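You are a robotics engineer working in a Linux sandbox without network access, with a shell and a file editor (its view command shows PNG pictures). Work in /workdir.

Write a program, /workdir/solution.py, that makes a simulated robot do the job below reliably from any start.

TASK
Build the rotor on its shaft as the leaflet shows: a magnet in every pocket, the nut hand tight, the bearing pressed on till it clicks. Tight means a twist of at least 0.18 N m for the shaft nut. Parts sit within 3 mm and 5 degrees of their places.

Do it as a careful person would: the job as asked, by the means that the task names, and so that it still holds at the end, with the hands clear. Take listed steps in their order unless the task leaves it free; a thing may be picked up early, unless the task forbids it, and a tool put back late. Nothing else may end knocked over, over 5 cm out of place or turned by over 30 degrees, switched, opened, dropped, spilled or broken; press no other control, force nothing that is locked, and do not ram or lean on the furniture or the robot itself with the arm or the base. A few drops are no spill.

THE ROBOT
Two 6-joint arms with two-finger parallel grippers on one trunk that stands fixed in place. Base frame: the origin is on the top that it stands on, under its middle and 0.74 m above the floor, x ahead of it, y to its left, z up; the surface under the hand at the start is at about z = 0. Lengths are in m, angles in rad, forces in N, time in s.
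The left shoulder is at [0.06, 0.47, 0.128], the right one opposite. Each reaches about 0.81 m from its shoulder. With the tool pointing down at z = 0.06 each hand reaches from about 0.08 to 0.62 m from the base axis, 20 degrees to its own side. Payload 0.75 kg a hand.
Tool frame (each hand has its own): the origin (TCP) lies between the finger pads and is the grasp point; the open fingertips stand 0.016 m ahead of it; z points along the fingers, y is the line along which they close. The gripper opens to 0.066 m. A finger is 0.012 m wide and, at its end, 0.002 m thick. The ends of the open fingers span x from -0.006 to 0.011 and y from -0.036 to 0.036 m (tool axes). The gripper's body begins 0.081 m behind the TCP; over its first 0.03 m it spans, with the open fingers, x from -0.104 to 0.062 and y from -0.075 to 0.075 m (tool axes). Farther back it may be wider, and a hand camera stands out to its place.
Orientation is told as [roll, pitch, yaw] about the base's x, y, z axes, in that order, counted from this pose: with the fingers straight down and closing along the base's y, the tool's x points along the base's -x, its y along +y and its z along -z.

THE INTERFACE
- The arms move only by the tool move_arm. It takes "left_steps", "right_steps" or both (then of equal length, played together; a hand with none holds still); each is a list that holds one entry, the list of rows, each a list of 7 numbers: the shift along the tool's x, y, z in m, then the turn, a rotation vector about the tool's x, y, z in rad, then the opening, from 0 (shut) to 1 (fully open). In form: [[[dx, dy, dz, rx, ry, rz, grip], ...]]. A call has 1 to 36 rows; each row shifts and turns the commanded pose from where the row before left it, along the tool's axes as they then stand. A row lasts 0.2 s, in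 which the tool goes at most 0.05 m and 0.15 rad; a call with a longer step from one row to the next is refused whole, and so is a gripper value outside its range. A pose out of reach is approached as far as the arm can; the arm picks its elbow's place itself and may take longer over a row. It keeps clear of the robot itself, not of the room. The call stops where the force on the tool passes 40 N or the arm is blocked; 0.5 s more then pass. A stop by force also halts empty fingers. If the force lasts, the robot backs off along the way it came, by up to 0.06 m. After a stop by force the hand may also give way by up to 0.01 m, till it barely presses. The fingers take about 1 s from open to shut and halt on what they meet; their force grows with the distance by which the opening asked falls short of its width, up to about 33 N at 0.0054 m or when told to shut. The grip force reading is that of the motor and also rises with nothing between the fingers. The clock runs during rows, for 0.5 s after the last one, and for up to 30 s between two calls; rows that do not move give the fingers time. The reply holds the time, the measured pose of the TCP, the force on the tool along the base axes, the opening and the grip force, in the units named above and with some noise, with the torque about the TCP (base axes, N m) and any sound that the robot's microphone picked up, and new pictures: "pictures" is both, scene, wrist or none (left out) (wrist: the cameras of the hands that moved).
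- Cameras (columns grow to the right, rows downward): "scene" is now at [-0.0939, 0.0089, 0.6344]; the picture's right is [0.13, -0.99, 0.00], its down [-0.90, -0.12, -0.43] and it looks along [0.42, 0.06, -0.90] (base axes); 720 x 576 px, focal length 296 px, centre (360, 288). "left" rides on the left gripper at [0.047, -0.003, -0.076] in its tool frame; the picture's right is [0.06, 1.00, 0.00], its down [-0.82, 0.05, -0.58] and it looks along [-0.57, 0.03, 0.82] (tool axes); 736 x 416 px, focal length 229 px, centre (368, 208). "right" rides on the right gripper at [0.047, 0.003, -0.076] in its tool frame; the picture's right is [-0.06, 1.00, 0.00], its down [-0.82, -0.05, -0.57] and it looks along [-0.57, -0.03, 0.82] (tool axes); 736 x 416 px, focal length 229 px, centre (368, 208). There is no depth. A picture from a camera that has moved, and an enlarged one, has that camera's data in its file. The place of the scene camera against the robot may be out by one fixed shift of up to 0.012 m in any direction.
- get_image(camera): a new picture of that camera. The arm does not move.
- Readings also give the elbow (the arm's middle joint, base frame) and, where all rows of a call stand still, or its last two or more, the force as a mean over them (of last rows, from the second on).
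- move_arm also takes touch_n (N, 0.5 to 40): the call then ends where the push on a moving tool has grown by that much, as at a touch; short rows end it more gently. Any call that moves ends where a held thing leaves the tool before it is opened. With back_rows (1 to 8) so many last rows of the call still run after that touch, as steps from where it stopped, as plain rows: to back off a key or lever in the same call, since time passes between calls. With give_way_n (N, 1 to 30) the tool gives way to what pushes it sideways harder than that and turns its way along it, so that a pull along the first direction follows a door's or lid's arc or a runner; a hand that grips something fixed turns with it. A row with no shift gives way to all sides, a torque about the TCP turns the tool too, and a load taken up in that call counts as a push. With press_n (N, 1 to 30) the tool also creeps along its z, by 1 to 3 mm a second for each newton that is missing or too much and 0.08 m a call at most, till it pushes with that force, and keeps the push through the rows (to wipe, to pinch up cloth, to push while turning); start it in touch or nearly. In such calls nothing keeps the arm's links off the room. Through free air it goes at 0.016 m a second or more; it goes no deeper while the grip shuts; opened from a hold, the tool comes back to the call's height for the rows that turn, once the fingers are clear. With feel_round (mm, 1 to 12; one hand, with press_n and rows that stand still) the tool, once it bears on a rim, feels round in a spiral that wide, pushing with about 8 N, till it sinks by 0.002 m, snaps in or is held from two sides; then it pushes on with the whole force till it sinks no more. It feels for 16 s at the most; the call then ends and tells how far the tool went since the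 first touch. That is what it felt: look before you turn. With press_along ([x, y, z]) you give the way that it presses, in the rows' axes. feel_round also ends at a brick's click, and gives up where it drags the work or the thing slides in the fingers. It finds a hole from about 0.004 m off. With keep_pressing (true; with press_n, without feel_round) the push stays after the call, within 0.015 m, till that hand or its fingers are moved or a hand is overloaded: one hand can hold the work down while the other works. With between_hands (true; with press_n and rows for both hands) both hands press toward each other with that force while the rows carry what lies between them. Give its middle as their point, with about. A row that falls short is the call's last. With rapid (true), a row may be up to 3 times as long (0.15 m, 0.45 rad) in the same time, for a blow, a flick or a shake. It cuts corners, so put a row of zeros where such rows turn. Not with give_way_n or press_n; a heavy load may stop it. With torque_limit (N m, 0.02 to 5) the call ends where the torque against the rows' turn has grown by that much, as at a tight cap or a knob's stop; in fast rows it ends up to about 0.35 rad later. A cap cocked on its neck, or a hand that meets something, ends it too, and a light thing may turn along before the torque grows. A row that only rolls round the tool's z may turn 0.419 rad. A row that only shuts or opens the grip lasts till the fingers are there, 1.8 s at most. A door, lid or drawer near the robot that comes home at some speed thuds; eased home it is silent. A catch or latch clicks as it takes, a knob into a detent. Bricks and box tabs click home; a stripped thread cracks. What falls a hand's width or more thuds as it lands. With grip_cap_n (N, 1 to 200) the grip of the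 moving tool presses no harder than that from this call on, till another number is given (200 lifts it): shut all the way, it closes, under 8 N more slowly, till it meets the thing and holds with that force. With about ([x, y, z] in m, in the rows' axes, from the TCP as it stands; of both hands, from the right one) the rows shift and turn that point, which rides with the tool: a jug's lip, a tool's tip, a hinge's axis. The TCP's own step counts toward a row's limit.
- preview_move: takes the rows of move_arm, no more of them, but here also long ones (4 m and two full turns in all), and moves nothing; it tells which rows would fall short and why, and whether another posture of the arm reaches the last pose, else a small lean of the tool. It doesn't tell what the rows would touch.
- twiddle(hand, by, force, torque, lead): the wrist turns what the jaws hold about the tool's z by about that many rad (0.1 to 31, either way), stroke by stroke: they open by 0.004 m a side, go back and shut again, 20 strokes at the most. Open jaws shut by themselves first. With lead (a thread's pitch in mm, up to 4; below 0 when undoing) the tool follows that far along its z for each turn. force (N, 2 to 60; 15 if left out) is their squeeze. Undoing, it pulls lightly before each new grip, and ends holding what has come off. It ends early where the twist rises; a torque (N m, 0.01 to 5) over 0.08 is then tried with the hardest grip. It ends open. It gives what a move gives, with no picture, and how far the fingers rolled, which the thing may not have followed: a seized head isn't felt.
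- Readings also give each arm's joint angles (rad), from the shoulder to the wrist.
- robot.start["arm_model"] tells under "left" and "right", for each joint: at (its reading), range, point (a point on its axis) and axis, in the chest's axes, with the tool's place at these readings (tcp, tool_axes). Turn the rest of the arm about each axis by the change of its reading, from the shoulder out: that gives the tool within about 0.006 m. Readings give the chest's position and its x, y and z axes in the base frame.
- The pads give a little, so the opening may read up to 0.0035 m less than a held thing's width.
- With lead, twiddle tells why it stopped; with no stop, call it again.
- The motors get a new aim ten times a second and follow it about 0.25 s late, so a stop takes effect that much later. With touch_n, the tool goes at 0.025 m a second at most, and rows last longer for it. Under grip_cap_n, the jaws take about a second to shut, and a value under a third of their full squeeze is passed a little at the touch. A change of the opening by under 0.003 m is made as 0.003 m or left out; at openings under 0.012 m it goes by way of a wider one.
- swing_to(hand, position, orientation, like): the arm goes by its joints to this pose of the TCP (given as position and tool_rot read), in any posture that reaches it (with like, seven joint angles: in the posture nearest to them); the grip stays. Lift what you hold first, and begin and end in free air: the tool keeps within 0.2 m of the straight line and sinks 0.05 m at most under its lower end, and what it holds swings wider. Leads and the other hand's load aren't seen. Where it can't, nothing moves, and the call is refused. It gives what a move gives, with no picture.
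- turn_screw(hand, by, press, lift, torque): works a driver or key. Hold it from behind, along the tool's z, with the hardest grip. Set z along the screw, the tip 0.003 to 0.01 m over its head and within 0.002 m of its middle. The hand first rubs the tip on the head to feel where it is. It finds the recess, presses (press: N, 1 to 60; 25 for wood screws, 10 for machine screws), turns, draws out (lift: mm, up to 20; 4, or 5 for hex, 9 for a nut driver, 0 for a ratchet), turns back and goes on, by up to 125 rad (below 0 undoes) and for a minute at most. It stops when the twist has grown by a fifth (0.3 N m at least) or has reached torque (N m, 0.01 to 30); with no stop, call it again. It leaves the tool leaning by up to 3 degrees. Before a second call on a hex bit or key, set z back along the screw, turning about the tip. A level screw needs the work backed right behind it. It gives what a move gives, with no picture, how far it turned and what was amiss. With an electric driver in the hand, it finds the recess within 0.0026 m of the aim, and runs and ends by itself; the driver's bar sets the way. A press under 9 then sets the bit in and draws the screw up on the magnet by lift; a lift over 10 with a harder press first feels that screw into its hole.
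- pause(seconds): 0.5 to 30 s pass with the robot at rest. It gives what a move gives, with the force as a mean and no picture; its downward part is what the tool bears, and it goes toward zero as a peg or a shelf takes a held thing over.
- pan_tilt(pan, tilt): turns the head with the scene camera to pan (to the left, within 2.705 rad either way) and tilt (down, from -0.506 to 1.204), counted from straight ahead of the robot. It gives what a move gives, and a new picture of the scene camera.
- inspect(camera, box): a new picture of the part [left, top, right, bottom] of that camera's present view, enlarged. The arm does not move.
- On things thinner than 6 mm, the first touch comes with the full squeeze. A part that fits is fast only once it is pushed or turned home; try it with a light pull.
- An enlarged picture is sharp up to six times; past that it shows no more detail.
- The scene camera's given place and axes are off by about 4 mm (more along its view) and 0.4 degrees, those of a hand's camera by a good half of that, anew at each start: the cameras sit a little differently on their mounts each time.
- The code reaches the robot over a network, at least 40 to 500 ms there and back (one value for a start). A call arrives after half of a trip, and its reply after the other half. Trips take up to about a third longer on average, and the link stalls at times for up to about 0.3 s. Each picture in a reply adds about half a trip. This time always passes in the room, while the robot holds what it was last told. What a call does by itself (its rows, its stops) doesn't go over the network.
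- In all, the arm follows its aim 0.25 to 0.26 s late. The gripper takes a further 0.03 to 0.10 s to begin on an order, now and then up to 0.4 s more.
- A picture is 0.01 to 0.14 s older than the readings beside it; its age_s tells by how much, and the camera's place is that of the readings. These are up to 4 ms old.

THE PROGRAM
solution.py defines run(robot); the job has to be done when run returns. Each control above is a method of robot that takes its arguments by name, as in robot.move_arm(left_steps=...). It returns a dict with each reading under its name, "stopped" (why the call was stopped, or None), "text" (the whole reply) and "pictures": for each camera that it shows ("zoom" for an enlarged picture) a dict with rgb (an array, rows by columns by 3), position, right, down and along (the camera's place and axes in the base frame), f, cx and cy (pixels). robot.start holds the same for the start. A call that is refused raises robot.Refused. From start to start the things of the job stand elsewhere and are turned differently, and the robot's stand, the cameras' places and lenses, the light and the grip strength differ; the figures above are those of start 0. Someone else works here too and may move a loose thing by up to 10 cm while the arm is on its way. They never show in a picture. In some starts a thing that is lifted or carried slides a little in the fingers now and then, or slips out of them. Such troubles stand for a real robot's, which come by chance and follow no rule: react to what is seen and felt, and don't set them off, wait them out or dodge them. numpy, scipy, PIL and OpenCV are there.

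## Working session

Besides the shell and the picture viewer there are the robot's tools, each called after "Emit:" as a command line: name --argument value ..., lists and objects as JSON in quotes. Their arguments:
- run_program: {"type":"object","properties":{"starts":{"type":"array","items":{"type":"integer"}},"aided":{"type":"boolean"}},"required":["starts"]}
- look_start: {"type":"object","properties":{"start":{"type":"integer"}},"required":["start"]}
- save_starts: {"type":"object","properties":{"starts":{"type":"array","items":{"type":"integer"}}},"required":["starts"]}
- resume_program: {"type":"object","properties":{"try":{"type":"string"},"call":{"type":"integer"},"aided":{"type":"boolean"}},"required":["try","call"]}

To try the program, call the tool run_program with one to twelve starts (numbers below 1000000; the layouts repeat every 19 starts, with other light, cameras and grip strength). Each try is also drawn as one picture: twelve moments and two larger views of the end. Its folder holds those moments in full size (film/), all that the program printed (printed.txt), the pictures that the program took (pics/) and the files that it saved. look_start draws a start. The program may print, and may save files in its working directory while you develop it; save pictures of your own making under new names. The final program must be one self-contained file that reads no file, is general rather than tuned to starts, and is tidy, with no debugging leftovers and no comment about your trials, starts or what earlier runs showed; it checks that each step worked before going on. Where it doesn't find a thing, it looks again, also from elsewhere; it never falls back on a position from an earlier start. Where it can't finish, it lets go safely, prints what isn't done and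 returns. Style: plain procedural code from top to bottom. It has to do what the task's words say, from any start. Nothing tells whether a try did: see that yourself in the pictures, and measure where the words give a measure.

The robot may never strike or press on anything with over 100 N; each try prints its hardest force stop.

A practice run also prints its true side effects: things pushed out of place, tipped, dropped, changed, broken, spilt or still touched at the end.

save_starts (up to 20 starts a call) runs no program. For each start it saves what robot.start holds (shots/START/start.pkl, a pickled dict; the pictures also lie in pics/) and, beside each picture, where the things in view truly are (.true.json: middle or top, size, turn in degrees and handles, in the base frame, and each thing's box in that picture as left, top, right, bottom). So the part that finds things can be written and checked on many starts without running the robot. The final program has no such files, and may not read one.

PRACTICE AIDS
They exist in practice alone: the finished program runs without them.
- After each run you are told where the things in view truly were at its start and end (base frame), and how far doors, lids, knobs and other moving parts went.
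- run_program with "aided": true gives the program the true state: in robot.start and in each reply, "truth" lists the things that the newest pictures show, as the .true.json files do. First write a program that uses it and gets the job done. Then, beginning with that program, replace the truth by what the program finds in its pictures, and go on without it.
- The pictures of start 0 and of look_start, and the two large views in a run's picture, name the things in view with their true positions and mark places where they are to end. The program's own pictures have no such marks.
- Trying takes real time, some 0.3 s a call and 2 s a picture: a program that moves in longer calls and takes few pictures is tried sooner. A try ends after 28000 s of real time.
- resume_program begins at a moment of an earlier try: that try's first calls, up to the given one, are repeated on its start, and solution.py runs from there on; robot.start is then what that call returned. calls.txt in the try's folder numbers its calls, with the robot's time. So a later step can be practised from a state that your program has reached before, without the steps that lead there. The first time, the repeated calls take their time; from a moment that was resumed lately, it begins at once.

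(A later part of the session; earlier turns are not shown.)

```bash
cd /workdir; sed -n 1450,1950p solution.py
```

```text
def roll_range(job, arm):
    """The widest range of the last joint in which the hand has room to turn on the nut."""
    solids, start = obstacles(job, at_height(job.stand, NUT_SEAT)), over_shaft(job, NUT_SEAT)
    angles = np.arange(-165, 166, 5) * DEG
    free = [min(room(arm, T, open_for(A_NUT), solids), spare_reach(arm, at_height(T, 0.14))) > ENOUGH
            for T in (rolled(arm, start, angle) for angle in angles)]
    ends = np.flatnonzero(np.diff(np.r_[False, free, False])).reshape(-1, 2)
    first, last = ends[np.diff(ends).argmax()] if len(ends) else (0, 1)
    return angles[first], angles[last - 1]


def over_shaft(job, z):
    """The tool's pose with its fingertips at this height on the shaft's axis."""
    return hand_pose(job.stand[:3, 3] + (z + TIPS) * UP, 0)


def grip_nut(job, arm, z, low):
    """Grips the nut, whose underside is near z, by its flats, with the last joint as near to low as may be.
    Gives the tool's pose for that grip, and the nut's height as this hand sees it."""
    nut = see_on_shaft(job, arm, A_NUT, z - 0.004, z + 0.005)
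    flats = arm.joints[5]
    if nut is not None:
        z, flats = (z + nut[2, 3]) / 2, joints_for(arm, hand_pose(nut[:3, 3], heading(nut)))[5]
    grasp = rolled(arm, over_shaft(job, z + 0.0035), low + (flats - low) % (60 * DEG))
    move(arm, at_height(grasp, max(arm.tool[2, 3] - 0.001, grasp[2, 3])), learn=False)
    if arm.tool[2, 3] > grasp[2, 3] + 0.003:
        glide(arm, grasp, 0)
    settle(arm, grasp, (1.5, 1.5, 2), 6)
    set_opening(arm, 0)
    return grasp, z


def tighten(arm, T, high):
    """Turns on in small steps as long as the nut resists. Tells whether it is tight."""
    goal = arm.joints[5]
    for step in range(30):
        goal += 0.03
        if goal > high + 0.1 or not holds(arm, A_NUT) or step > 3 and twist(arm) < 0.09:
            return False
        drive(arm, [joints_for(arm, rolled(arm, T, goal))], rest=3, learn=False)
        if twist(arm) > TIGHT or twist(arm) > 0.8 * TIGHT and arm.gap > A_NUT.width - 0.0003:
            return True
    return False


def turn_nut(arm, grasp, high, press, stride):
    """One stroke on the gripped nut, pressing so far (m) beyond the thread's lead. Tells whether the nut is tight."""
    first = arm.joints[5]
    while arm.joints[5] < high - 0.15 and holds(arm, A_NUT):
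        start = arm.joints[5]
        path = [joints_for(arm, rolled(arm, shifted(grasp, -(press + PITCH * (a - first) / (2 * np.pi)) * UP), a))
                for a in np.arange(start, high, stride)[1:34]]
        free = drive(arm, path, learn=False, torque_limit=0.16) and twist(arm) < 0.12
        if not free and tighten(arm, shifted(grasp, -PITCH * (arm.joints[5] - first) / (2 * np.pi) * UP), high):
            return True
        if arm.joints[5] < start + 0.02:
            break
    return False


def screw_down(job):
    """Runs the nut down stroke by stroke and tightens it."""
    def worth(arm):
        return np.ptp(roll_range(job, arm)) + 50 * min(spare_reach(arm, over_shaft(job, 0.1)), 0.06) + (arm is job.last)

    arm = max(job.arms, key=worth)
    low, high = roll_range(job, arm)
    use(job, arm)
    arm.opening, z, left = open_for(A_NUT), THREAD_START, THREAD_START - NUT_SEAT
    if norm(arm.tool[:2, 3] - job.stand[:2, 3]) > 0.02:
        travel(arm, rolled(arm, over_shaft(job, 0.135), low))
    for stroke in range(int(80 / max(high - low - 30 * DEG, 0.5))):
        grasp, z = grip_nut(job, arm, z, low)
        first = arm.joints[5]
        try:
            tight = turn_nut(arm, grasp, high, 0.002 * (stroke == 0), 0.14 if left > 0.002 else 0.06)
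        except Slipped:
            tight = False
        lead = PITCH * (arm.joints[5] - first) / (2 * np.pi)
        z, left, last_twist = z - lead, left - lead, twist(arm)
        relax(arm)
        set_opening(arm, open_for(A_NUT))
        if tight:
            let_go(arm, open_for(A_NUT))
            if z > NUT_SEAT + 0.004:
                raise Trouble("the nut binds before it is down")
            print("The nut is tightened with %.2f N m." % last_twist)
            return
    raise Trouble("the nut does not get tight")


def press_home(job):
    """Presses on the bearing's inner ring with the fingertips, harder and harder, till it clicks."""
    on_top = over_shaft(job, BEARING_CATCH + A_BEARING.height)
    solids = obstacles(job, at_height(job.stand, BEARING_SEAT))
    options = [(arm, T @ pose((-0.0035, 0, 0))) for arm in job.arms for T in turned(on_top, range(0, 360, 20))]
    worths = [merit(room(arm, T, 0.044, solids)) + 0.01 * (arm is job.last) - 0.002 * abs(roll(arm, T) - arm.joints[5])
              for arm, T in options]
    arm, T = options[np.argmax(worths)]
    use(job, arm)
    for _ in range(3):
        travel(arm, shifted(T, 0.02 * UP))
        set_opening(arm, 0.0145)
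        settle(arm, shifted(T, 0.02 * UP), (1, 2, 1), 4)
        glide(arm, shifted(T, 0.002 * UP), 0.6)
        clicked = False
        for force in range(6, 35, 4):
            pressed = push(arm, T, force)
            clicked = "snap" in arm.reply["text"] or "click" in arm.reply["text"]
            if clicked or not pressed:
                break
        let_go(arm, 0.0145)
        set_opening(arm, open_for(A_BEARING))
        P = see_on_shaft(job, arm, A_BEARING, BEARING_SEAT - 0.002, 0.112)
        if clicked or P is not None and P[2, 3] < (BEARING_SEAT + BEARING_CATCH) / 2 - 0.0003:
            print("The bearing is home,", "with a click." if clicked else "though no click was heard.")
            return
    raise Trouble("the bearing does not click")


# ---------------------------------------------------------------- parts that have been moved or dropped


def survey(job):
    """Looks at the table from the head, with the arms out of the way."""
    for arm in job.arms:
        park(arm)
    job.robot.pan_tilt(pan=job.head[0], tilt=job.head[1])
    return scene_view(job.robot)


def new_things(job):
    """The places where the head's view differs from its first one, other than by what the work explains."""
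    for solid in job.homes + loose_solids(job) + job.built:
        hide(job.view, solid, 7)
    for sheet in job.sheets:
        hide(job.view, sheet, 16)
    points = grid(0.5, 0.002) + (0.2, 0, 0.006)
    side = int(np.sqrt(len(points)))
    first, now = (sample(view.image, project(view, points.reshape(side, side, 3)))
                  for view in (job.first_view, job.view))
    change = cv2.blur(norm(now - first * np.median(now / (first + 1e-6), (0, 1))).astype(np.float32), (3, 3)).ravel()
    new = (change > 14) & in_sight(job.view, project(job.view, points))
    count, labels = cv2.connectedComponents(cv2.dilate(new.reshape(side, side).astype(np.uint8), np.ones((5, 5))))
    blobs = [points[new & (labels.ravel() == k)] for k in range(1, count)]
    return [blob.mean(0) * (1, 1, 0) for blob in blobs if len(blob) > 8]


def viewpoints(job, centre, height):
    """The hand that is best placed to look at the centre, and two poses for it that look from different sides.
    No poses if there is no room for them."""
    solids, options = obstacles(job), []
    for arm, yaw, back in product(job.arms, np.arange(0, 360, 30) * DEG, (0.035, 0.11)):
        T = hand_pose(centre + rz(yaw) @ (-back, 0, height), yaw)
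        past_rotor = np.linspace(centre + 0.005 * UP, apply(T, arm.mount[:3, 3]), 30)[5:]
        blocked = min(clearance(solids, past_rotor) - 0.015, 0) * (centre[2] < COLLAR - 0.005)
        T = within_reach(arm, T) if spare_reach(arm, T) > -0.06 else T
        room_left = room(arm, T, FULL_GAP, solids)
        if room_left > -0.005:
            options.append((merit(room_left) + 0.3 * blocked - 0.4 * back + 0.002 * (arm is job.last), arm, yaw, T))
    pairs = [(min(a[0], b[0]) + 0.3 * a[0] + 0.02 * (50 * DEG < abs(wrap(a[2] - b[2])) < 130 * DEG), a[1], [a[3], b[3]])
             for a, b in permutations(options, 2) if a[1] is b[1]]
    return max(pairs, key=lambda pair: pair[0], default=(0, None, []))[1:]


def resting(part, centre, leaning, spin):
    """Poses that differ by a turn about the vertical, in which the part rests on the centre's height
    with its middle over the centre."""
    turns = [0] if leaning == 0 and part.name not in ("magnet", "nut") else range(0, 360, 10)
    axes = rot((0, leaning * DEG, 0)) @ rz(spin * DEG)
    poses = [pose(axes=rz(a * DEG) @ axes) @ pose(-part.height / 2 * UP) for a in turns]
    return [shifted(T, centre - apply(T, part.solid)[:, 2].min() * UP) for T in poses]


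def lies_flat(P):
    return np.abs(P[2, :3]).max() > np.cos(5 * DEG)


def guesses(views, part, centre, half, heights):
    """The part's likeliest pose for each of the ways in which it may lean."""
    edges, pixel = thinned(ANY_WAY[part.name], 90), 0.0018 if half < 0.05 else 0.0025
    spins = {"magnet": range(0, 180, 30 if half < 0.05 else 90), "nut": (0, 30)}.get(part.name, (0,))
    return [best_places(views, resting(part, centre, leaning, spin), edges, grid(half, pixel, heights), pixel)[0]
            for leaning, spin in [(0, 0), *product(range(15, 91, 15) if half < 0.05 else (90,), spins)]]


def aligned(view, part, P):
    """The view, with its camera shifted by the few millimetres that put the part at P."""
    seen = best_places(view, [P], thinned(ANY_WAY[part.name], 90), grid(0.004, 0.001), 0.0012)[0]
    return SimpleNamespace(**dict(vars(view), camera=P @ inv(seen) @ view.camera))


def plainness(view, P):
    """Whether the faces of a magnet at this pose look right: without edges on them, the upper one not yellow."""
    faces = placed(P, MAGNET_FACES)
    red, _, blue = sample(view.image, project(view, faces[faces[:, 8] > faces[:, 8].max() - 0.01, :3])[None])[0].T
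    pixels = project(view, faces[np.sum(faces[:, 6:9] * unit(view.camera[:3, 3] - faces[:, :3]), 1) > 0.25, :3])[None]
    slopes = [norm(sample(view.image, pixels + step) - sample(view.image, pixels - step)) for step in np.eye(2)]
    return np.clip(1.25 - 1.5 * np.mean(np.hypot(*slopes) > 10), 0, 1) * (np.median(red / blue) < 1.22)


def likeness(view, part, P):
    """How surely the view shows the part at about this pose."""
    edges = ANY_WAY[part.name]
    P = fit(view, P, edges, (1.5, 1.5, 1.5, 1, 1, 1.5), (1.5, 1, 0.6, 0.5))
    return certainty(view, P, edges) * (plainness(view, P) if part is A_MAGNET else coloured_like(view, part, P))


def plausibility(job, part, P):
    """Falls with each grip that has failed at this place, where the shaft would pierce a ring
    other than through its bore, and where a magnet would float or be sunk in anything but a slot."""
    middle = apply(P, part.height / 2 * UP)
    untried = 0.7 ** sum(norm(middle - place) < 0.008 for place, _ in job.failed)
    if part is not A_MAGNET:
        off_axis = norm((middle - job.stand[:3, 3])[:2])
        return untried * (off_axis > 0.8 * part.radius or off_axis < 0.005 and abs(P[2, 2]) > 0.9)
    points = apply(P, MAGNET_FACES[:, :3])
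    outside_slots = points[points[:, 2] > A_TRAY.height] if abs(P[2, 2]) > 0.9 else points
    solids = [ConvexHull(solid - 0.05 * UP * (solid[:, 2:] == 0)).equations
              for solid in fixtures(job) + job.built + loose_solids(job)]
    gap = min(points[:, 2].min(), clearance(solids, outside_slots))
    return untried * np.exp(-(max(abs(gap) - 0.0025, 0) / 0.007) ** 2)


def identify(job, part, views, centre, half, heights):
    """A certainty and the pose of the part in these views. It counts in a pose's favour
    if it lies flat, and if the views agree on it as they are."""
    results = []
    for guess in guesses(views, part, centre, half, heights):
        tilt_doubt = 1 if lies_flat(guess) else 8
        for trust, pair in ((1, views), (0.9, [aligned(view, part, guess) for view in views])):
            P = fit(pair, guess, ANY_WAY[part.name], (3, 3, 3, tilt_doubt, tilt_doubt, 8), (3, 2, 1.5, 1, 0.7))
            shares = [likeness(view, part, P) for view in pair]
            weight = trust * plausibility(job, part, P) * (1 if lies_flat(P) else 0.82)
            results.append((weight * (sum(shares) + min(shares)) / 3, P))
    share, P = max(results, key=lambda entry: entry[0])
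    return share, P if P[2, 2] >= 0 else P @ pose(part.height * UP, rot((np.pi, 0, 0)))


def look_for(job, part, centre, half, heights=(0, 0.003, 0.013)):
    """Looks from two sides for the part, however it lies, within half of the centre. Gives a certainty and its pose."""
    arm, poses = viewpoints(job, centre, 0.06 + max(heights) + max(half, part.height))
    if not poses:
        return 0, pose()
    use(job, arm)
    arm.opening, views = FULL_GAP, []
    for T in poses:
        if not gets_to(arm, T):
            arm.barred.append(T)
            return look_for(job, part, centre, half, heights)
        command(arm, [])
        views.append(hand_view(arm, centre + (np.median(heights) + 0.013) * UP, half + part.radius + 0.012))
        for solid in loose_solids(job) + job.built * int(centre[2] == 0):
            hide(views[-1], solid, 3)
    return identify(job, part, views, centre, half, heights)


def places_to_look(job, part, near, seat):
    """Where the part may be, the likeliest places first: centre, half width and heights of each."""
    def by_distance(places):
        in_reach = [place for place in places if 0.14 < min(norm(place - arm.points[0]) for arm in job.arms) < 0.66]
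        return sorted((place * (1, 1, 0) for place in in_reach), key=lambda place: norm(place - near))

    if part is A_MAGNET:
        on_stand = job.stand[:3, 3] + STACK_TOP * UP, 0.025, (-0.008, 0)
    else:
        on_stand = seat[:3, 3], 0.009, np.arange(0, SHAFT_TIP - seat[2, 3], 0.012)
    if near[2] > COLLAR and norm(near[:2] - seat[:2, 3]) < 0.05:
        yield on_stand
    elif near[2] < 0.05:
        yield near * (1, 1, 0), 0.025
    job.view = survey(job)
    for solid in loose_solids(job) + job.built:
        hide(job.view, solid)
    alike = [] if part is A_MAGNET else locate(job.view, part, CELLS, CELL / 2, 0.002, 3)
    likely = [P[:3, 3] for share, P in alike if share > 0.7 and coloured_like(job.view, part, P)]
    changed = new_things(job)
    seen = []
    for places in (likely, changed + [near], [P[:3, 3] for _, P in alike], [home.mean(0) for home in job.homes]):
        for place in by_distance(places)[:7]:
            if all(norm(place - other) > 0.012 for other in seen):
                seen.append(place)
                yield place, 0.025
    yield on_stand
    for cell in by_distance(CELLS):
        yield cell, CELL / 2


def search(job, part, near, seat):
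    """The pose of the part that was last near there. A doubtful sighting counts only
    if it is off the rotor and no better one turns up."""
    best = 0, None
    for looks, place in enumerate(places_to_look(job, part, near, seat)):
        share, P = look_for(job, part, *place)
        if share > max(best[0], 0.5 * on_rotor(job, P)):
            best = share, P
        if best[0] > max(0.37, 0.54 - 0.012 * looks):
            return best[1]
    raise Trouble("the %s is not to be seen where a hand can get it" % part.name)


def fetch(job, part, P):
    """Grips the part as it lies and puts it on a bare place, upright if it can.
    Gives its pose then, or None if no hand gets hold of it."""
    plan = plan_fetch(job, part, P)
    arm, T, edges, middle = plan.arm, plan.tool, ANY_WAY[part.name], part.height / 2 * UP
    job.failed.append((apply(P, middle), T[:3, 1]))
    if plan.worth < -0.015:
        return None
    use(job, arm)
    arm.opening = plan.gap
    arrived = gets_to(arm, shifted(T, -0.055 * T[:3, 2]))
    for back, doubt in ((0.055, 0.012), (0.025, 0.004)):
        if arrived:
            move(arm, shifted(T, -back * T[:3, 2]), 0.01)
            settle(arm, shifted(T, -back * T[:3, 2]), (1.5, 2, 1), 3)
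        if not is_at(arm, shifted(T, -back * T[:3, 2]), 0.01):
            arm.barred.append(T)
            return fetch(job, part, P)
        view = hand_view(arm, apply(P, middle), max(part.radius, part.height / 2) + doubt)
        seen = best_places(view, [P], thinned(edges, 110), grid(doubt, 0.001, (-0.002, 0, 0.002)), 0.001)[0]
        seen = fit(view, seen, edges, (3, 3, 1, 1.5, 1.5, 3), (1.5, 1, 0.6, 0.5))
        if certainty(view, seen, edges) > 0.35:
            shift = apply(seen, middle) - apply(P, middle)
            T, P = shifted(T, shift), shifted(P, shift)
    if touch_down(arm, T, T[:3, 2], 0.008):
        move(arm, shifted(arm.tool, 0.001 * UP), learn=False)
    if arm.tool[2, 3] > T[2, 3] + 0.008:
        arm.barred.append(T)
    set_opening(arm, 0)
    held = inv(arm.tool) @ P
    held[1, 3] -= apply(held, middle)[1]
    if arm.gap < 0.002 or not lifts(arm):
        let_go(arm, plan.gap)
        return None
    job.failed.clear()
    return put_down(job, arm, part, held, plan.turn @ P[:3, :3], plan.gap)


def recover(job, part, near, seat):
    """Finds the part that was last near there, and sees to it that it stands upright and free on the table."""
    for _ in range(12):
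        P = seen = search(job, part, near, seat)
        upright = levelled(part, P)
        elsewhere = norm(upright[:3, 3] - near) > 0.025
        cramped = max(rooms(job, arm, part, upright, 0.025).max() for arm in job.arms) < ENOUGH
        try:
            if lean(P) > 3 * DEG or P[2, 3] > 0.007 or cramped or not elsewhere:
                P = fetch(job, part, P)
        except Slipped:
            near = job.last.tool[:3, 3]
            let_go(job.last, FULL_GAP if job.last.tool[2, 3] > 0.1 else open_for(part))
            continue
        if P is None:
            near = apply(seen, part.height / 2 * UP)
        elif abs(P[2, 2]) < 0.9:
            near = apply(P, part.height / 2 * UP)
        else:
            job.lying[part.name].append(levelled(part, P))
            return
    raise Trouble("the %s cannot be stood up" % part.name)


# ---------------------------------------------------------------- the job


HEAD_POSES = [(0.0, 1.15), (0.35, 1.0), (-0.35, 1.0)]  # pan, tilt
WANTED = [  # what is to be found, how many of it, and how high they lie
    (A_STAND, 1, 0), (A_TRAY, 1, 0), (A_DISC, 2, PEG), (A_STACK, 1, 0), (A_BEARING, 1, 0), (A_NUT, 1, 0)]


def find_things(job):
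    """Finds the things on the table, with the head turned another way if some aren't seen.
    Loose parts that are still missing are searched for with the hands' cameras when their turn comes."""
    found = {part.name: [] for part, _, _ in WANTED}
    for job.head in HEAD_POSES:
        job.first_view = job.view = survey(job)
        job.sheets = hide_sheets(job.view)
        for part, count, rest in WANTED:
            found[part.name] = max(find_in_scene(job.view, part, count, rest), found[part.name], key=len)
        if all(len(found[part.name]) == count for part, count, _ in WANTED):
            break
    if not found["stand"] or not found["tray"]:
        raise Trouble("the shaft's stand or the magnets' tray is not to be seen")
    job.stand, job.tray = (pose(T[:3, 3] * (1, 1, 0), rz(heading(T))) for T in found["stand"] + found["tray"])
    job.lying = dict(found, magnet=[job.tray @ T for T in TRAY_SLOTS])
    job.pegs = [P[:3, 3] * (1, 1, 0) for P in job.lying["disc"]]
    job.homes = loose_solids(job)
    job.built = [apply(job.stand, cylinder(*size)) for size in STAND_SOLIDS]


def prepare(job):
    """Finds the things, calibrates both arms on the stand, and sees where the shaft's key is."""
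    find_things(job)
    views = []
    for arm in job.arms[::-1]:
        use(job, arm)
        views += calibrate(arm, job.stand)
    job.stand = face_key(job.stand, views)


def bring(job, part, place):
    """Takes a part of this kind to its place on the stand."""
    seat = job.stand @ place
    astray = None
    for _ in range(12):
        if astray is not None or not job.lying[part.name]:
            recover(job, part, job.stand[:3, 3] if astray is None else astray, seat)
        arm, P, at_once = choose(job, part, seat)
        use(job, arm)
        astray = None
        if not go_over(job, arm, part, P, seat):
            continue
        try:
            held = take(job, arm, part, P, seat)
            if held is None:
                let_go(arm, open_for(part))
                astray = P[:3, 3]
            elif not at_once or not mount(job, arm, part, held, seat):
                relay(job, arm, part, held)
            elif is_seated(job, arm, part, seat):
                break
            else:
                astray = arm.tool[:3, 3]
        except Slipped:
            astray = arm.tool[:3, 3]
            let_go(arm, open_for(part))
            if norm(astray[:2] - seat[:2, 3]) < 0.02 and is_seated(job, arm, part, seat):
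                break
    else:
        raise Trouble("the %s does not get to its place" % part.name)
    job.built.append(apply(seat, part.solid))


STEPS = [("first disc", bring, A_DISC, pose(COLLAR * UP)),
         ("stack", bring, A_STACK, pose(STACK_FOOT * UP)),
         *(("magnet %d" % (k + 1), bring, A_MAGNET, pose(STACK_FOOT * UP) @ T) for k, T in enumerate(POCKETS)),
         ("second disc", bring, A_DISC, pose(STACK_TOP * UP)),
         ("nut", bring, A_NUT, pose(THREAD_START * UP)),
         ("tightening the nut", screw_down),
         ("bearing", bring, A_BEARING, pose(BEARING_CATCH * UP)),
         ("pressing the bearing", press_home)]


def build(job):
    while job.steps:
        _, action, *details = job.steps[0]
        action(job, *details)
        job.steps.pop(0)
    for arm in job.arms:
        park(arm)


def set_down(job, arm):
    """Lowers what the hand still holds onto a bare place, unless it is on the shaft."""
    on_shaft = norm(arm.tool[:2, 3] - job.stand[:2, 3]) < 0.03 and arm.tool[2, 3] < SHAFT_TIP + TIPS
    for spot in [] if on_shaft else free_spots(job, arm.tool[:3, 3])[:1]:
        T = pose(spot + 0.05 * UP, arm.tool[:3, :3])
        travel(arm, shifted(T, 0.02 * UP))
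        touch_down(arm, T, -UP, 0.045)


def withdraw(job, arm):
    """Lets go as gently as may be and takes the hand away."""
    failures = Trouble, Slipped, job.robot.Refused
    if arm.opening == 0 and arm.gap > 0.002:
        with suppress(*failures):
            set_down(job, arm)
    with suppress(*failures):
        let_go(arm, min(arm.gap + 0.012, FULL_GAP))
        park(arm)


def run(robot):
    arms = [make_arm(robot, name) for name in ("left", "right")]
    job = SimpleNamespace(robot=robot, arms=arms, last=None, failed=[], steps=list(STEPS))
    try:
        prepare(job)
        build(job)
    except (Trouble, Slipped, robot.Refused) as trouble:
        print("Not done:", ", ".join(step[0] for step in job.steps), "-", str(trouble) or "a part has slipped")
        for arm in sorted(arms, key=lambda arm: arm is not job.last):
            withdraw(job, arm)
```

```bash
cd /workdir; grep -nE 'log\(|state\(|DBG|#D|truth|open\(' solution.py; awk 'length>120' solution.py | wc -l; md5sum solution.py; mkdir -p dev/old/v12; cp solution.py dev/p*.py dev/old/v12/; python3 -m pyflakes solution.py 2>&1 | head
```

```text
407:    return np.exp(np.average(np.log(good + 0.02), weights=1 / alike.sum(1))) * min(1, 1.5 * seen.mean())
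0
d8af737fe4951cebca28666b13b660ad  solution.py
python3.13: No module named pyflakes
```

Emit:
run_program --starts '[1001]'

```text
start 1001: the program ran to its end; ended at 914 s after 565 calls; force stops 0; side effects: none; picture: runs/044_start1001/film.png
truly, at the start (base frame, m): lamination stack middle [0.207, 0.055, 0.016], turned 51.0 degrees; brass end disc middle [0.065, 0.092, 0.017], turned -120.0 degrees; brass end disc middle [0.065, 0.188, 0.017], turned -40.0 degrees; magnet blank middle [0.072, -0.19, 0.02], turned -90.0 degrees; magnet blank middle [0.072, -0.24, 0.02], turned -90.0 degrees; magnet blank middle [0.072, -0.29, 0.02], turned -90.0 degrees; magnet blank middle [0.128, -0.19, 0.02], turned -90.0 degrees; magnet blank middle [0.128, -0.24, 0.02], turned -90.0 degrees; magnet blank middle [0.128, -0.29, 0.02], turned -90.0 degrees; shaft nut middle [0.211, -0.283, 0.005], turned -143.0 degrees; rotor bearing middle [0.228, -0.351, 0.005], turned -149.0 degrees; clipboard middle [0.365, 0.41, 0.009], turned -95.0 degrees
truly, at the end (base frame, m): lamination stack middle [0.1, -0.05, 0.066], turned -91.0 degrees; brass end disc middle [0.1, -0.05, 0.047], turned -92.0 degrees; brass end disc middle [0.1, -0.05, 0.085], turned -91.0 degrees; rotor bearing middle [0.1, -0.05, 0.104], turned 91.0 degrees; clipboard middle [0.365, 0.41, 0.009], turned -95.0 degrees
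The nut is tightened with 0.38 N m.
The bearing is home, with a click.
```

View /workdir/runs/044_start1001/film.png

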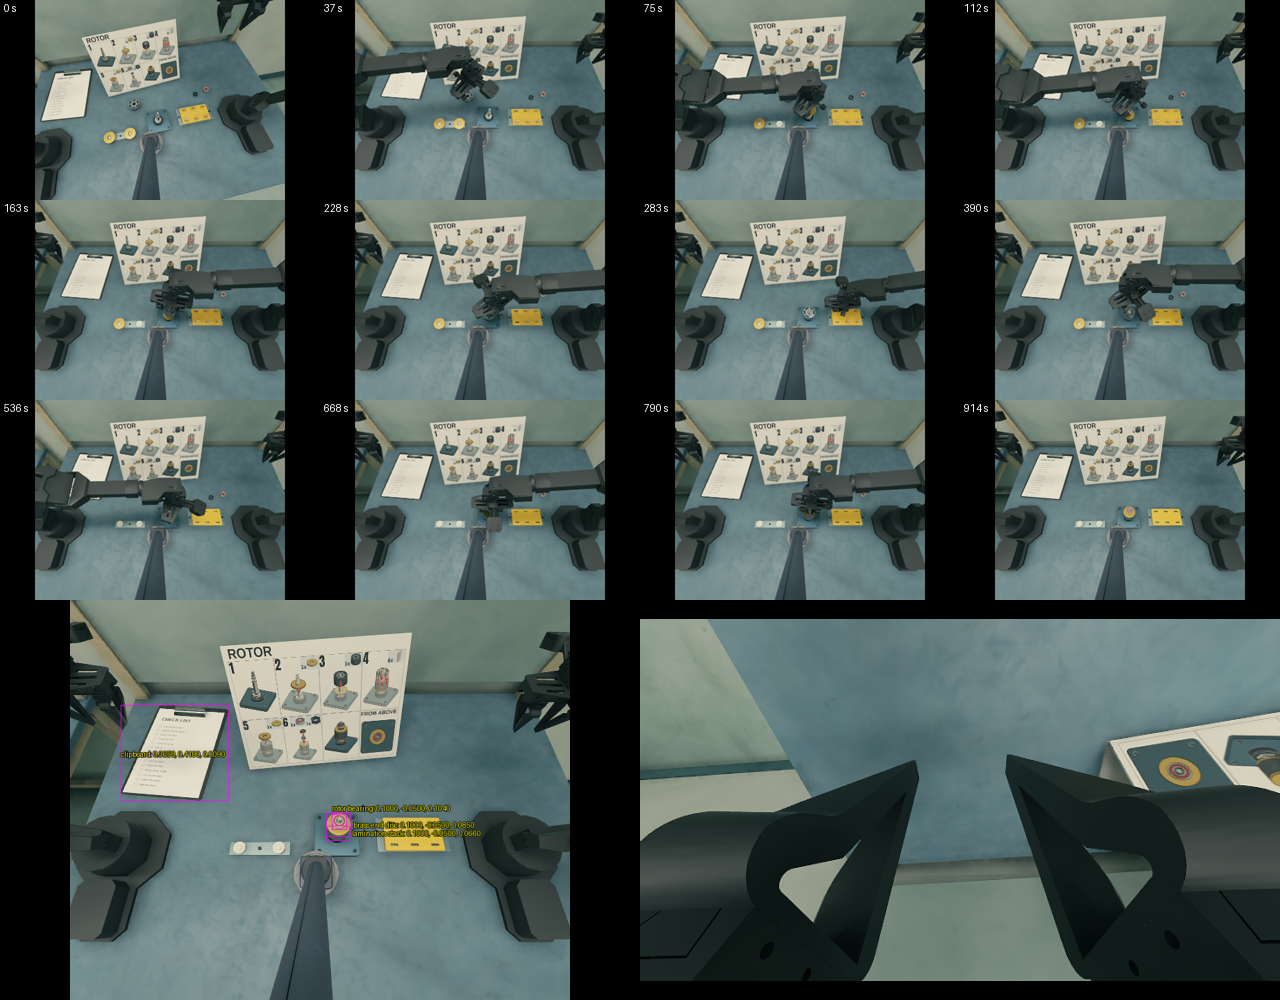

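Emit:
run_program --starts '[1012,1013,1014,1015,1016,1017,1018,1019,1020,1021,1022,1023]'

```text
start 1012: the program ran to its end; ended at 1039 s after 554 calls; force stops 0; side effects: none; picture: runs/045_start1012/film.png
truly, at the start (base frame, m): lamination stack middle [0.314, 0.156, 0.016], turned -104.0 degrees; brass end disc middle [0.215, 0.142, 0.017], turned -120.0 degrees; brass end disc middle [0.215, 0.238, 0.017], turned -40.0 degrees; magnet blank middle [0.222, -0.14, 0.02], turned -90.0 degrees; magnet blank middle [0.222, -0.19, 0.02], turned -90.0 degrees; magnet blank middle [0.222, -0.24, 0.02], turned -90.0 degrees; magnet blank middle [0.278, -0.14, 0.02], turned -90.0 degrees; magnet blank middle [0.278, -0.19, 0.02], turned -90.0 degrees; magnet blank middle [0.278, -0.24, 0.02], turned -90.0 degrees; shaft nut middle [0.377, -0.166, 0.005], turned -46.0 degrees; rotor bearing middle [0.111, -0.039, 0.005], turned -93.0 degrees; rotor leaflet middle [0.539, -0.092, 0.133], turned -91.0 degrees
truly, at the end (base frame, m): lamination stack middle [0.25, 0.0, 0.066], turned -89.0 degrees; brass end disc middle [0.25, 0.0, 0.047], turned -89.0 degrees; brass end disc middle [0.25, 0.0, 0.085], turned -90.0 degrees; rotor bearing middle [0.25, 0.0, 0.104], turned -123.0 degrees; clipboard middle [0.515, 0.46, 0.009], turned -95.0 degrees
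The nut is tightened with 0.37 N m.
The bearing is home, with a click.

start 1013: the program ran to its end; ended at 1692 s after 1043 calls; force stops 0; side effects: none; picture: runs/045_start1013/film.png
truly, at the start (base frame, m): lamination stack middle [0.322, 0.294, 0.016], turned 86.0 degrees; brass end disc middle [0.215, 0.192, 0.017], turned -120.0 degrees; brass end disc middle [0.215, 0.288, 0.017], turned -40.0 degrees; magnet blank middle [0.222, -0.09, 0.02], turned -90.0 degrees; magnet blank middle [0.222, -0.14, 0.02], turned -90.0 degrees; magnet blank middle [0.222, -0.19, 0.02], turned -90.0 degrees; magnet blank middle [0.278, -0.09, 0.02], turned -90.0 degrees; magnet blank middle [0.278, -0.14, 0.02], turned -90.0 degrees; magnet blank middle [0.278, -0.19, 0.02], turned -90.0 degrees; shaft nut middle [0.169, 0.038, 0.005], turned -69.0 degrees; rotor bearing middle [0.092, -0.017, 0.005], turned 52.0 degrees; rotor leaflet middle [0.513, -0.041, 0.133], turned -101.0 degrees
truly, at the end (base frame, m): lamination stack middle [0.25, 0.05, 0.066], turned -92.0 degrees; brass end disc middle [0.25, 0.05, 0.047], turned -90.0 degrees; brass end disc middle [0.239, 0.04, 0.107], turned -69.0 degrees; shaft nut middle [0.169, 0.038, 0.005], turned -69.0 degrees; rotor bearing middle [0.092, -0.017, 0.005], turned 52.0 degrees; clipboard middle [0.515, 0.51, 0.009], turned -95.0 degrees
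Not done: second disc, nut, tightening the nut, bearing, pressing the bearing - the disc is not to be seen where a hand can get it

start 1014: the program ran to its end; ended at 921 s after 582 calls; force stops 0; side effects: none; picture: runs/045_start1014/film.png
truly, at the start (base frame, m): lamination stack middle [0.298, 0.123, 0.016], turned 42.0 degrees; brass end disc middle [0.164, 0.194, 0.017], turned -117.0 degrees; brass end disc middle [0.167, 0.287, 0.017], turned -42.0 degrees; magnet blank middle [0.172, -0.09, 0.02], turned -90.0 degrees; magnet blank middle [0.172, -0.14, 0.02], turned -90.0 degrees; magnet blank middle [0.172, -0.19, 0.02], turned -90.0 degrees; magnet blank middle [0.228, -0.09, 0.02], turned -90.0 degrees; magnet blank middle [0.228, -0.14, 0.02], turned -90.0 degrees; magnet blank middle [0.228, -0.19, 0.02], turned -90.0 degrees; shaft nut middle [0.302, -0.104, 0.005], turned -170.0 degrees; rotor bearing middle [0.089, -0.001, 0.005], turned 179.0 degrees; rotor leaflet middle [0.486, 0.044, 0.133], turned -91.0 degrees
truly, at the end (base frame, m): lamination stack middle [0.2, 0.05, 0.066], turned -91.0 degrees; brass end disc middle [0.2, 0.05, 0.047], turned -92.0 degrees; brass end disc middle [0.2, 0.05, 0.085], turned -91.0 degrees; rotor bearing middle [0.2, 0.05, 0.104], turned 138.0 degrees; clipboard middle [0.465, 0.51, 0.009], turned -95.0 degrees
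The nut is tightened with 0.40 N m.
The bearing is home, with a click.

start 1015: the program ran to its end; ended at 1098 s after 557 calls; force stops 0; side effects: none; picture: runs/045_start1015/film.png
truly, at the start (base frame, m): lamination stack middle [0.316, 0.062, 0.016], turned 76.0 degrees; brass end disc middle [0.165, 0.092, 0.017], turned -120.0 degrees; brass end disc middle [0.165, 0.188, 0.017], turned -40.0 degrees; magnet blank middle [0.172, -0.19, 0.02], turned -90.0 degrees; magnet blank middle [0.172, -0.24, 0.02], turned -90.0 degrees; magnet blank middle [0.172, -0.29, 0.02], turned -90.0 degrees; magnet blank middle [0.228, -0.19, 0.02], turned -90.0 degrees; magnet blank middle [0.228, -0.24, 0.02], turned -90.0 degrees; magnet blank middle [0.228, -0.29, 0.02], turned -90.0 degrees; shaft nut middle [0.282, -0.114, 0.005], turned -85.0 degrees; rotor bearing middle [0.28, -0.017, 0.005], turned 103.0 degrees; rotor leaflet middle [0.477, -0.124, 0.133], turned -88.0 degrees
truly, at the end (base frame, m): lamination stack middle [0.2, -0.05, 0.066], turned -90.0 degrees; brass end disc middle [0.2, -0.05, 0.085], turned -93.0 degrees; brass end disc middle [0.2, -0.05, 0.047], turned -90.0 degrees; rotor bearing middle [0.2, -0.05, 0.104], turned 43.0 degrees; clipboard middle [0.465, 0.41, 0.009], turned -95.0 degrees; rotor leaflet middle [0.477, -0.124, 0.133], turned -88.0 degrees
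The nut is tightened with 0.35 N m.
The bearing is home, with a click.

start 1016: the program ran to its end; ended at 936 s after 601 calls; force stops 1, the hardest at 41 N; side effects: none; picture: runs/045_start1016/film.png
truly, at the start (base frame, m): lamination stack middle [0.207, 0.169, 0.016], turned 51.0 degrees; brass end disc middle [0.115, 0.092, 0.017], turned -120.0 degrees; brass end disc middle [0.115, 0.188, 0.017], turned -40.0 degrees; magnet blank middle [0.122, -0.19, 0.02], turned -90.0 degrees; magnet blank middle [0.122, -0.24, 0.02], turned -90.0 degrees; magnet blank middle [0.122, -0.29, 0.02], turned -90.0 degrees; magnet blank middle [0.178, -0.19, 0.02], turned -90.0 degrees; magnet blank middle [0.178, -0.24, 0.02], turned -90.0 degrees; magnet blank middle [0.178, -0.29, 0.02], turned -90.0 degrees; shaft nut middle [0.259, -0.305, 0.005], turned -159.0 degrees; rotor bearing middle [0.217, 0.019, 0.005], turned 178.0 degrees; rotor leaflet middle [0.412, -0.137, 0.133], turned -83.0 degrees; clipboard middle [0.415, 0.41, 0.009], turned -95.0 degrees
truly, at the end (base frame, m): lamination stack middle [0.15, -0.05, 0.066], turned -91.0 degrees; brass end disc middle [0.15, -0.05, 0.085], turned -91.0 degrees; brass end disc middle [0.15, -0.05, 0.047], turned -91.0 degrees; rotor bearing middle [0.15, -0.05, 0.104], turned 77.0 degrees; clipboard middle [0.415, 0.41, 0.009], turned -95.0 degrees; rotor leaflet middle [0.412, -0.137, 0.133], turned -83.0 degrees
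The nut is tightened with 0.33 N m.
The bearing is home, with a click.

start 1017: the program ran to its end; ended at 842 s after 519 calls; force stops 0; side effects: none; picture: runs/045_start1017/film.png
truly, at the start (base frame, m): lamination stack middle [0.217, 0.071, 0.016], turned -43.0 degrees; brass end disc middle [0.115, 0.092, 0.017], turned -120.0 degrees; brass end disc middle [0.115, 0.188, 0.017], turned -40.0 degrees; magnet blank middle [0.122, -0.19, 0.02], turned -90.0 degrees; magnet blank middle [0.122, -0.24, 0.02], turned -90.0 degrees; magnet blank middle [0.122, -0.29, 0.02], turned -90.0 degrees; magnet blank middle [0.178, -0.19, 0.02], turned -90.0 degrees; magnet blank middle [0.178, -0.24, 0.02], turned -90.0 degrees; magnet blank middle [0.178, -0.29, 0.02], turned -90.0 degrees; shaft nut middle [0.232, -0.106, 0.005], turned 83.0 degrees; rotor bearing middle [0.063, -0.128, 0.005], turned 157.0 degrees; clipboard middle [0.415, 0.41, 0.009], turned -95.0 degrees; rotor leaflet middle [0.464, -0.009, 0.133], turned -93.0 degrees
truly, at the end (base frame, m): lamination stack middle [0.15, -0.05, 0.066], turned -91.0 degrees; brass end disc middle [0.15, -0.05, 0.047], turned -91.0 degrees; brass end disc middle [0.15, -0.05, 0.085], turned -91.0 degrees; shaft nut middle [0.15, -0.05, 0.092], turned -72.0 degrees; rotor bearing middle [0.15, -0.05, 0.104], turned 107.0 degrees; clipboard middle [0.415, 0.41, 0.009], turned -95.0 degrees
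The nut is tightened with 0.37 N m.
The bearing is home, with a click.

start 1018: the program ran to its end; ended at 957 s after 545 calls; force stops 0; side effects: none; picture: runs/045_start1018/film.png
truly, at the start (base frame, m): lamination stack middle [0.322, 0.172, 0.016], turned 25.0 degrees; brass end disc middle [0.213, 0.141, 0.017], turned -123.0 degrees; brass end disc middle [0.215, 0.238, 0.017], turned -40.0 degrees; magnet blank middle [0.222, -0.14, 0.02], turned -90.0 degrees; magnet blank middle [0.222, -0.19, 0.02], turned -90.0 degrees; magnet blank middle [0.222, -0.24, 0.02], turned -90.0 degrees; magnet blank middle [0.278, -0.14, 0.02], turned -90.0 degrees; magnet blank middle [0.278, -0.19, 0.02], turned -90.0 degrees; magnet blank middle [0.278, -0.24, 0.02], turned -90.0 degrees; shaft nut middle [0.411, -0.149, 0.005], turned 109.0 degrees; rotor bearing middle [0.058, -0.182, 0.005], turned 168.0 degrees; rotor leaflet middle [0.558, 0.004, 0.133], turned -89.0 degrees
truly, at the end (base frame, m): lamination stack middle [0.25, 0.0, 0.066], turned -89.0 degrees; brass end disc middle [0.25, 0.0, 0.085], turned -92.0 degrees; brass end disc middle [0.25, 0.0, 0.047], turned -89.0 degrees; rotor bearing middle [0.25, 0.0, 0.104], turned -172.0 degrees; clipboard middle [0.515, 0.46, 0.009], turned -95.0 degrees
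The nut is tightened with 0.33 N m.
The bearing is home, with a click.

start 1019: the program ran to its end; ended at 1005 s after 617 calls; force stops 0; side effects: none; picture: runs/045_start1019/film.png
truly, at the start (base frame, m): lamination stack middle [0.173, 0.155, 0.016], turned -168.0 degrees; brass end disc middle [0.065, 0.142, 0.017], turned -120.0 degrees; brass end disc middle [0.065, 0.24, 0.017], turned -39.0 degrees; magnet blank middle [0.072, -0.14, 0.02], turned -90.0 degrees; magnet blank middle [0.072, -0.19, 0.02], turned -90.0 degrees; magnet blank middle [0.072, -0.24, 0.02], turned -90.0 degrees; magnet blank middle [0.128, -0.14, 0.02], turned -90.0 degrees; magnet blank middle [0.128, -0.19, 0.02], turned -90.0 degrees; magnet blank middle [0.128, -0.24, 0.02], turned -90.0 degrees; shaft nut middle [0.002, 0.114, 0.005], turned 83.0 degrees; rotor bearing middle [0.241, -0.244, 0.005], turned -166.0 degrees; clipboard middle [0.365, 0.46, 0.009], turned -95.0 degrees; rotor leaflet middle [0.381, 0.015, 0.133], turned -86.0 degrees
truly, at the end (base frame, m): lamination stack middle [0.1, 0.0, 0.066], turned -91.0 degrees; brass end disc middle [0.1, 0.0, 0.047], turned -91.0 degrees; brass end disc middle [0.1, 0.0, 0.085], turned -90.0 degrees; rotor bearing middle [0.1, 0.0, 0.104], turned 4.0 degrees; clipboard middle [0.365, 0.46, 0.009], turned -95.0 degrees
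The nut is tightened with 0.35 N m.
The bearing is home, with a click.

start 1020: the program ran to its end; ended at 1297 s after 662 calls; force stops 0; side effects: none; picture: runs/045_start1020/film.png
truly, at the start (base frame, m): lamination stack middle [0.207, 0.055, 0.016], turned 51.0 degrees; brass end disc middle [0.065, 0.092, 0.017], turned -120.0 degrees; brass end disc middle [0.065, 0.188, 0.017], turned -40.0 degrees; magnet blank middle [0.072, -0.19, 0.02], turned -90.0 degrees; magnet blank middle [0.072, -0.24, 0.02], turned -90.0 degrees; magnet blank middle [0.072, -0.29, 0.02], turned -90.0 degrees; magnet blank middle [0.128, -0.19, 0.02], turned -90.0 degrees; magnet blank middle [0.128, -0.24, 0.02], turned -90.0 degrees; magnet blank middle [0.128, -0.29, 0.02], turned -90.0 degrees; shaft nut middle [0.211, -0.283, 0.005], turned -143.0 degrees; rotor bearing middle [0.228, -0.351, 0.005], turned -149.0 degrees; clipboard middle [0.365, 0.41, 0.009], turned -95.0 degrees
truly, at the end (base frame, m): lamination stack middle [0.1, -0.05, 0.066], turned -92.0 degrees; brass end disc middle [0.1, -0.05, 0.085], turned -91.0 degrees; brass end disc middle [0.1, -0.05, 0.047], turned -93.0 degrees; rotor bearing middle [0.1, -0.05, 0.104], turned 101.0 degrees; clipboard middle [0.365, 0.41, 0.009], turned -95.0 degrees
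The nut is tightened with 0.33 N m.
The bearing is home, with a click.

start 1021: the program ran to its end; ended at 1734 s after 1033 calls; force stops 0; side effects: none; picture: runs/045_start1021/film.png
truly, at the start (base frame, m): lamination stack middle [0.274, 0.128, 0.016], turned -19.0 degrees; brass end disc middle [0.165, 0.092, 0.017], turned -120.0 degrees; brass end disc middle [0.165, 0.188, 0.017], turned -40.0 degrees; magnet blank middle [0.172, -0.19, 0.02], turned -90.0 degrees; magnet blank middle [0.172, -0.24, 0.02], turned -90.0 degrees; magnet blank middle [0.172, -0.29, 0.02], turned -90.0 degrees; magnet blank middle [0.228, -0.19, 0.02], turned -90.0 degrees; magnet blank middle [0.228, -0.24, 0.02], turned -90.0 degrees; magnet blank middle [0.228, -0.29, 0.02], turned -90.0 degrees; shaft nut middle [0.14, 0.022, 0.005], turned -144.0 degrees; rotor bearing middle [0.335, -0.379, 0.005], turned -127.0 degrees; rotor leaflet middle [0.452, -0.073, 0.133], turned -95.0 degrees; clipboard middle [0.465, 0.41, 0.009], turned -95.0 degrees
truly, at the end (base frame, m): lamination stack middle [0.2, -0.05, 0.066], turned -92.0 degrees; brass end disc middle [0.2, -0.05, 0.047], turned -92.0 degrees; brass end disc middle [0.2, -0.05, 0.085], turned 89.0 degrees; rotor bearing middle [0.2, -0.05, 0.104], turned -175.0 degrees; clipboard middle [0.465, 0.41, 0.009], turned -95.0 degrees; rotor leaflet middle [0.452, -0.073, 0.133], turned -95.0 degrees
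The nut is tightened with 0.38 N m.
The bearing is home, with a click.

start 1022: the program ran to its end; ended at 1015 s after 546 calls; force stops 0; side effects: none; picture: runs/045_start1022/film.png
truly, at the start (base frame, m): lamination stack middle [0.357, 0.018, 0.016], turned 147.0 degrees; brass end disc middle [0.215, 0.142, 0.017], turned -120.0 degrees; brass end disc middle [0.215, 0.238, 0.017], turned -40.0 degrees; magnet blank middle [0.222, -0.14, 0.02], turned -90.0 degrees; magnet blank middle [0.222, -0.19, 0.02], turned -90.0 degrees; magnet blank middle [0.222, -0.24, 0.02], turned -90.0 degrees; magnet blank middle [0.278, -0.14, 0.02], turned -90.0 degrees; magnet blank middle [0.278, -0.19, 0.02], turned -90.0 degrees; magnet blank middle [0.278, -0.24, 0.02], turned -90.0 degrees; shaft nut middle [0.368, -0.286, 0.005], turned 49.0 degrees; rotor bearing middle [0.119, -0.108, 0.005], turned 40.0 degrees; clipboard middle [0.515, 0.46, 0.009], turned -95.0 degrees
truly, at the end (base frame, m): lamination stack middle [0.25, 0.0, 0.066], turned -92.0 degrees; brass end disc middle [0.25, 0.0, 0.085], turned -87.0 degrees; brass end disc middle [0.25, 0.0, 0.047], turned -90.0 degrees; rotor bearing middle [0.25, 0.0, 0.104], turned -130.0 degrees; clipboard middle [0.515, 0.46, 0.009], turned -95.0 degrees
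The nut is tightened with 0.34 N m.
The bearing is home, with a click.

start 1023: the program ran to its end; ended at 988 s after 565 calls; force stops 0; side effects: none; picture: runs/045_start1023/film.png
truly, at the start (base frame, m): lamination stack middle [0.018, 0.264, 0.016], turned 97.0 degrees; brass end disc middle [0.114, 0.144, 0.017], turned -116.0 degrees; brass end disc middle [0.115, 0.238, 0.017], turned -40.0 degrees; magnet blank middle [0.122, -0.14, 0.02], turned -90.0 degrees; magnet blank middle [0.122, -0.19, 0.02], turned -90.0 degrees; magnet blank middle [0.122, -0.24, 0.02], turned -90.0 degrees; magnet blank middle [0.178, -0.14, 0.02], turned -90.0 degrees; magnet blank middle [0.178, -0.19, 0.02], turned -90.0 degrees; magnet blank middle [0.178, -0.24, 0.02], turned -90.0 degrees; shaft nut middle [0.206, 0.067, 0.005], turned 176.0 degrees; rotor bearing middle [0.247, -0.266, 0.005], turned 11.0 degrees; clipboard middle [0.415, 0.46, 0.009], turned -95.0 degrees; rotor leaflet middle [0.458, 0.041, 0.133], turned -103.0 degrees
truly, at the end (base frame, m): lamination stack middle [0.15, 0.0, 0.066], turned -90.0 degrees; brass end disc middle [0.15, 0.0, 0.047], turned -90.0 degrees; brass end disc middle [0.15, 0.0, 0.085], turned -93.0 degrees; rotor bearing middle [0.15, 0.0, 0.104], turned -159.0 degrees; clipboard middle [0.415, 0.46, 0.009], turned -95.0 degrees
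The nut is tightened with 0.33 N m.
The bearing is home, with a click.
```

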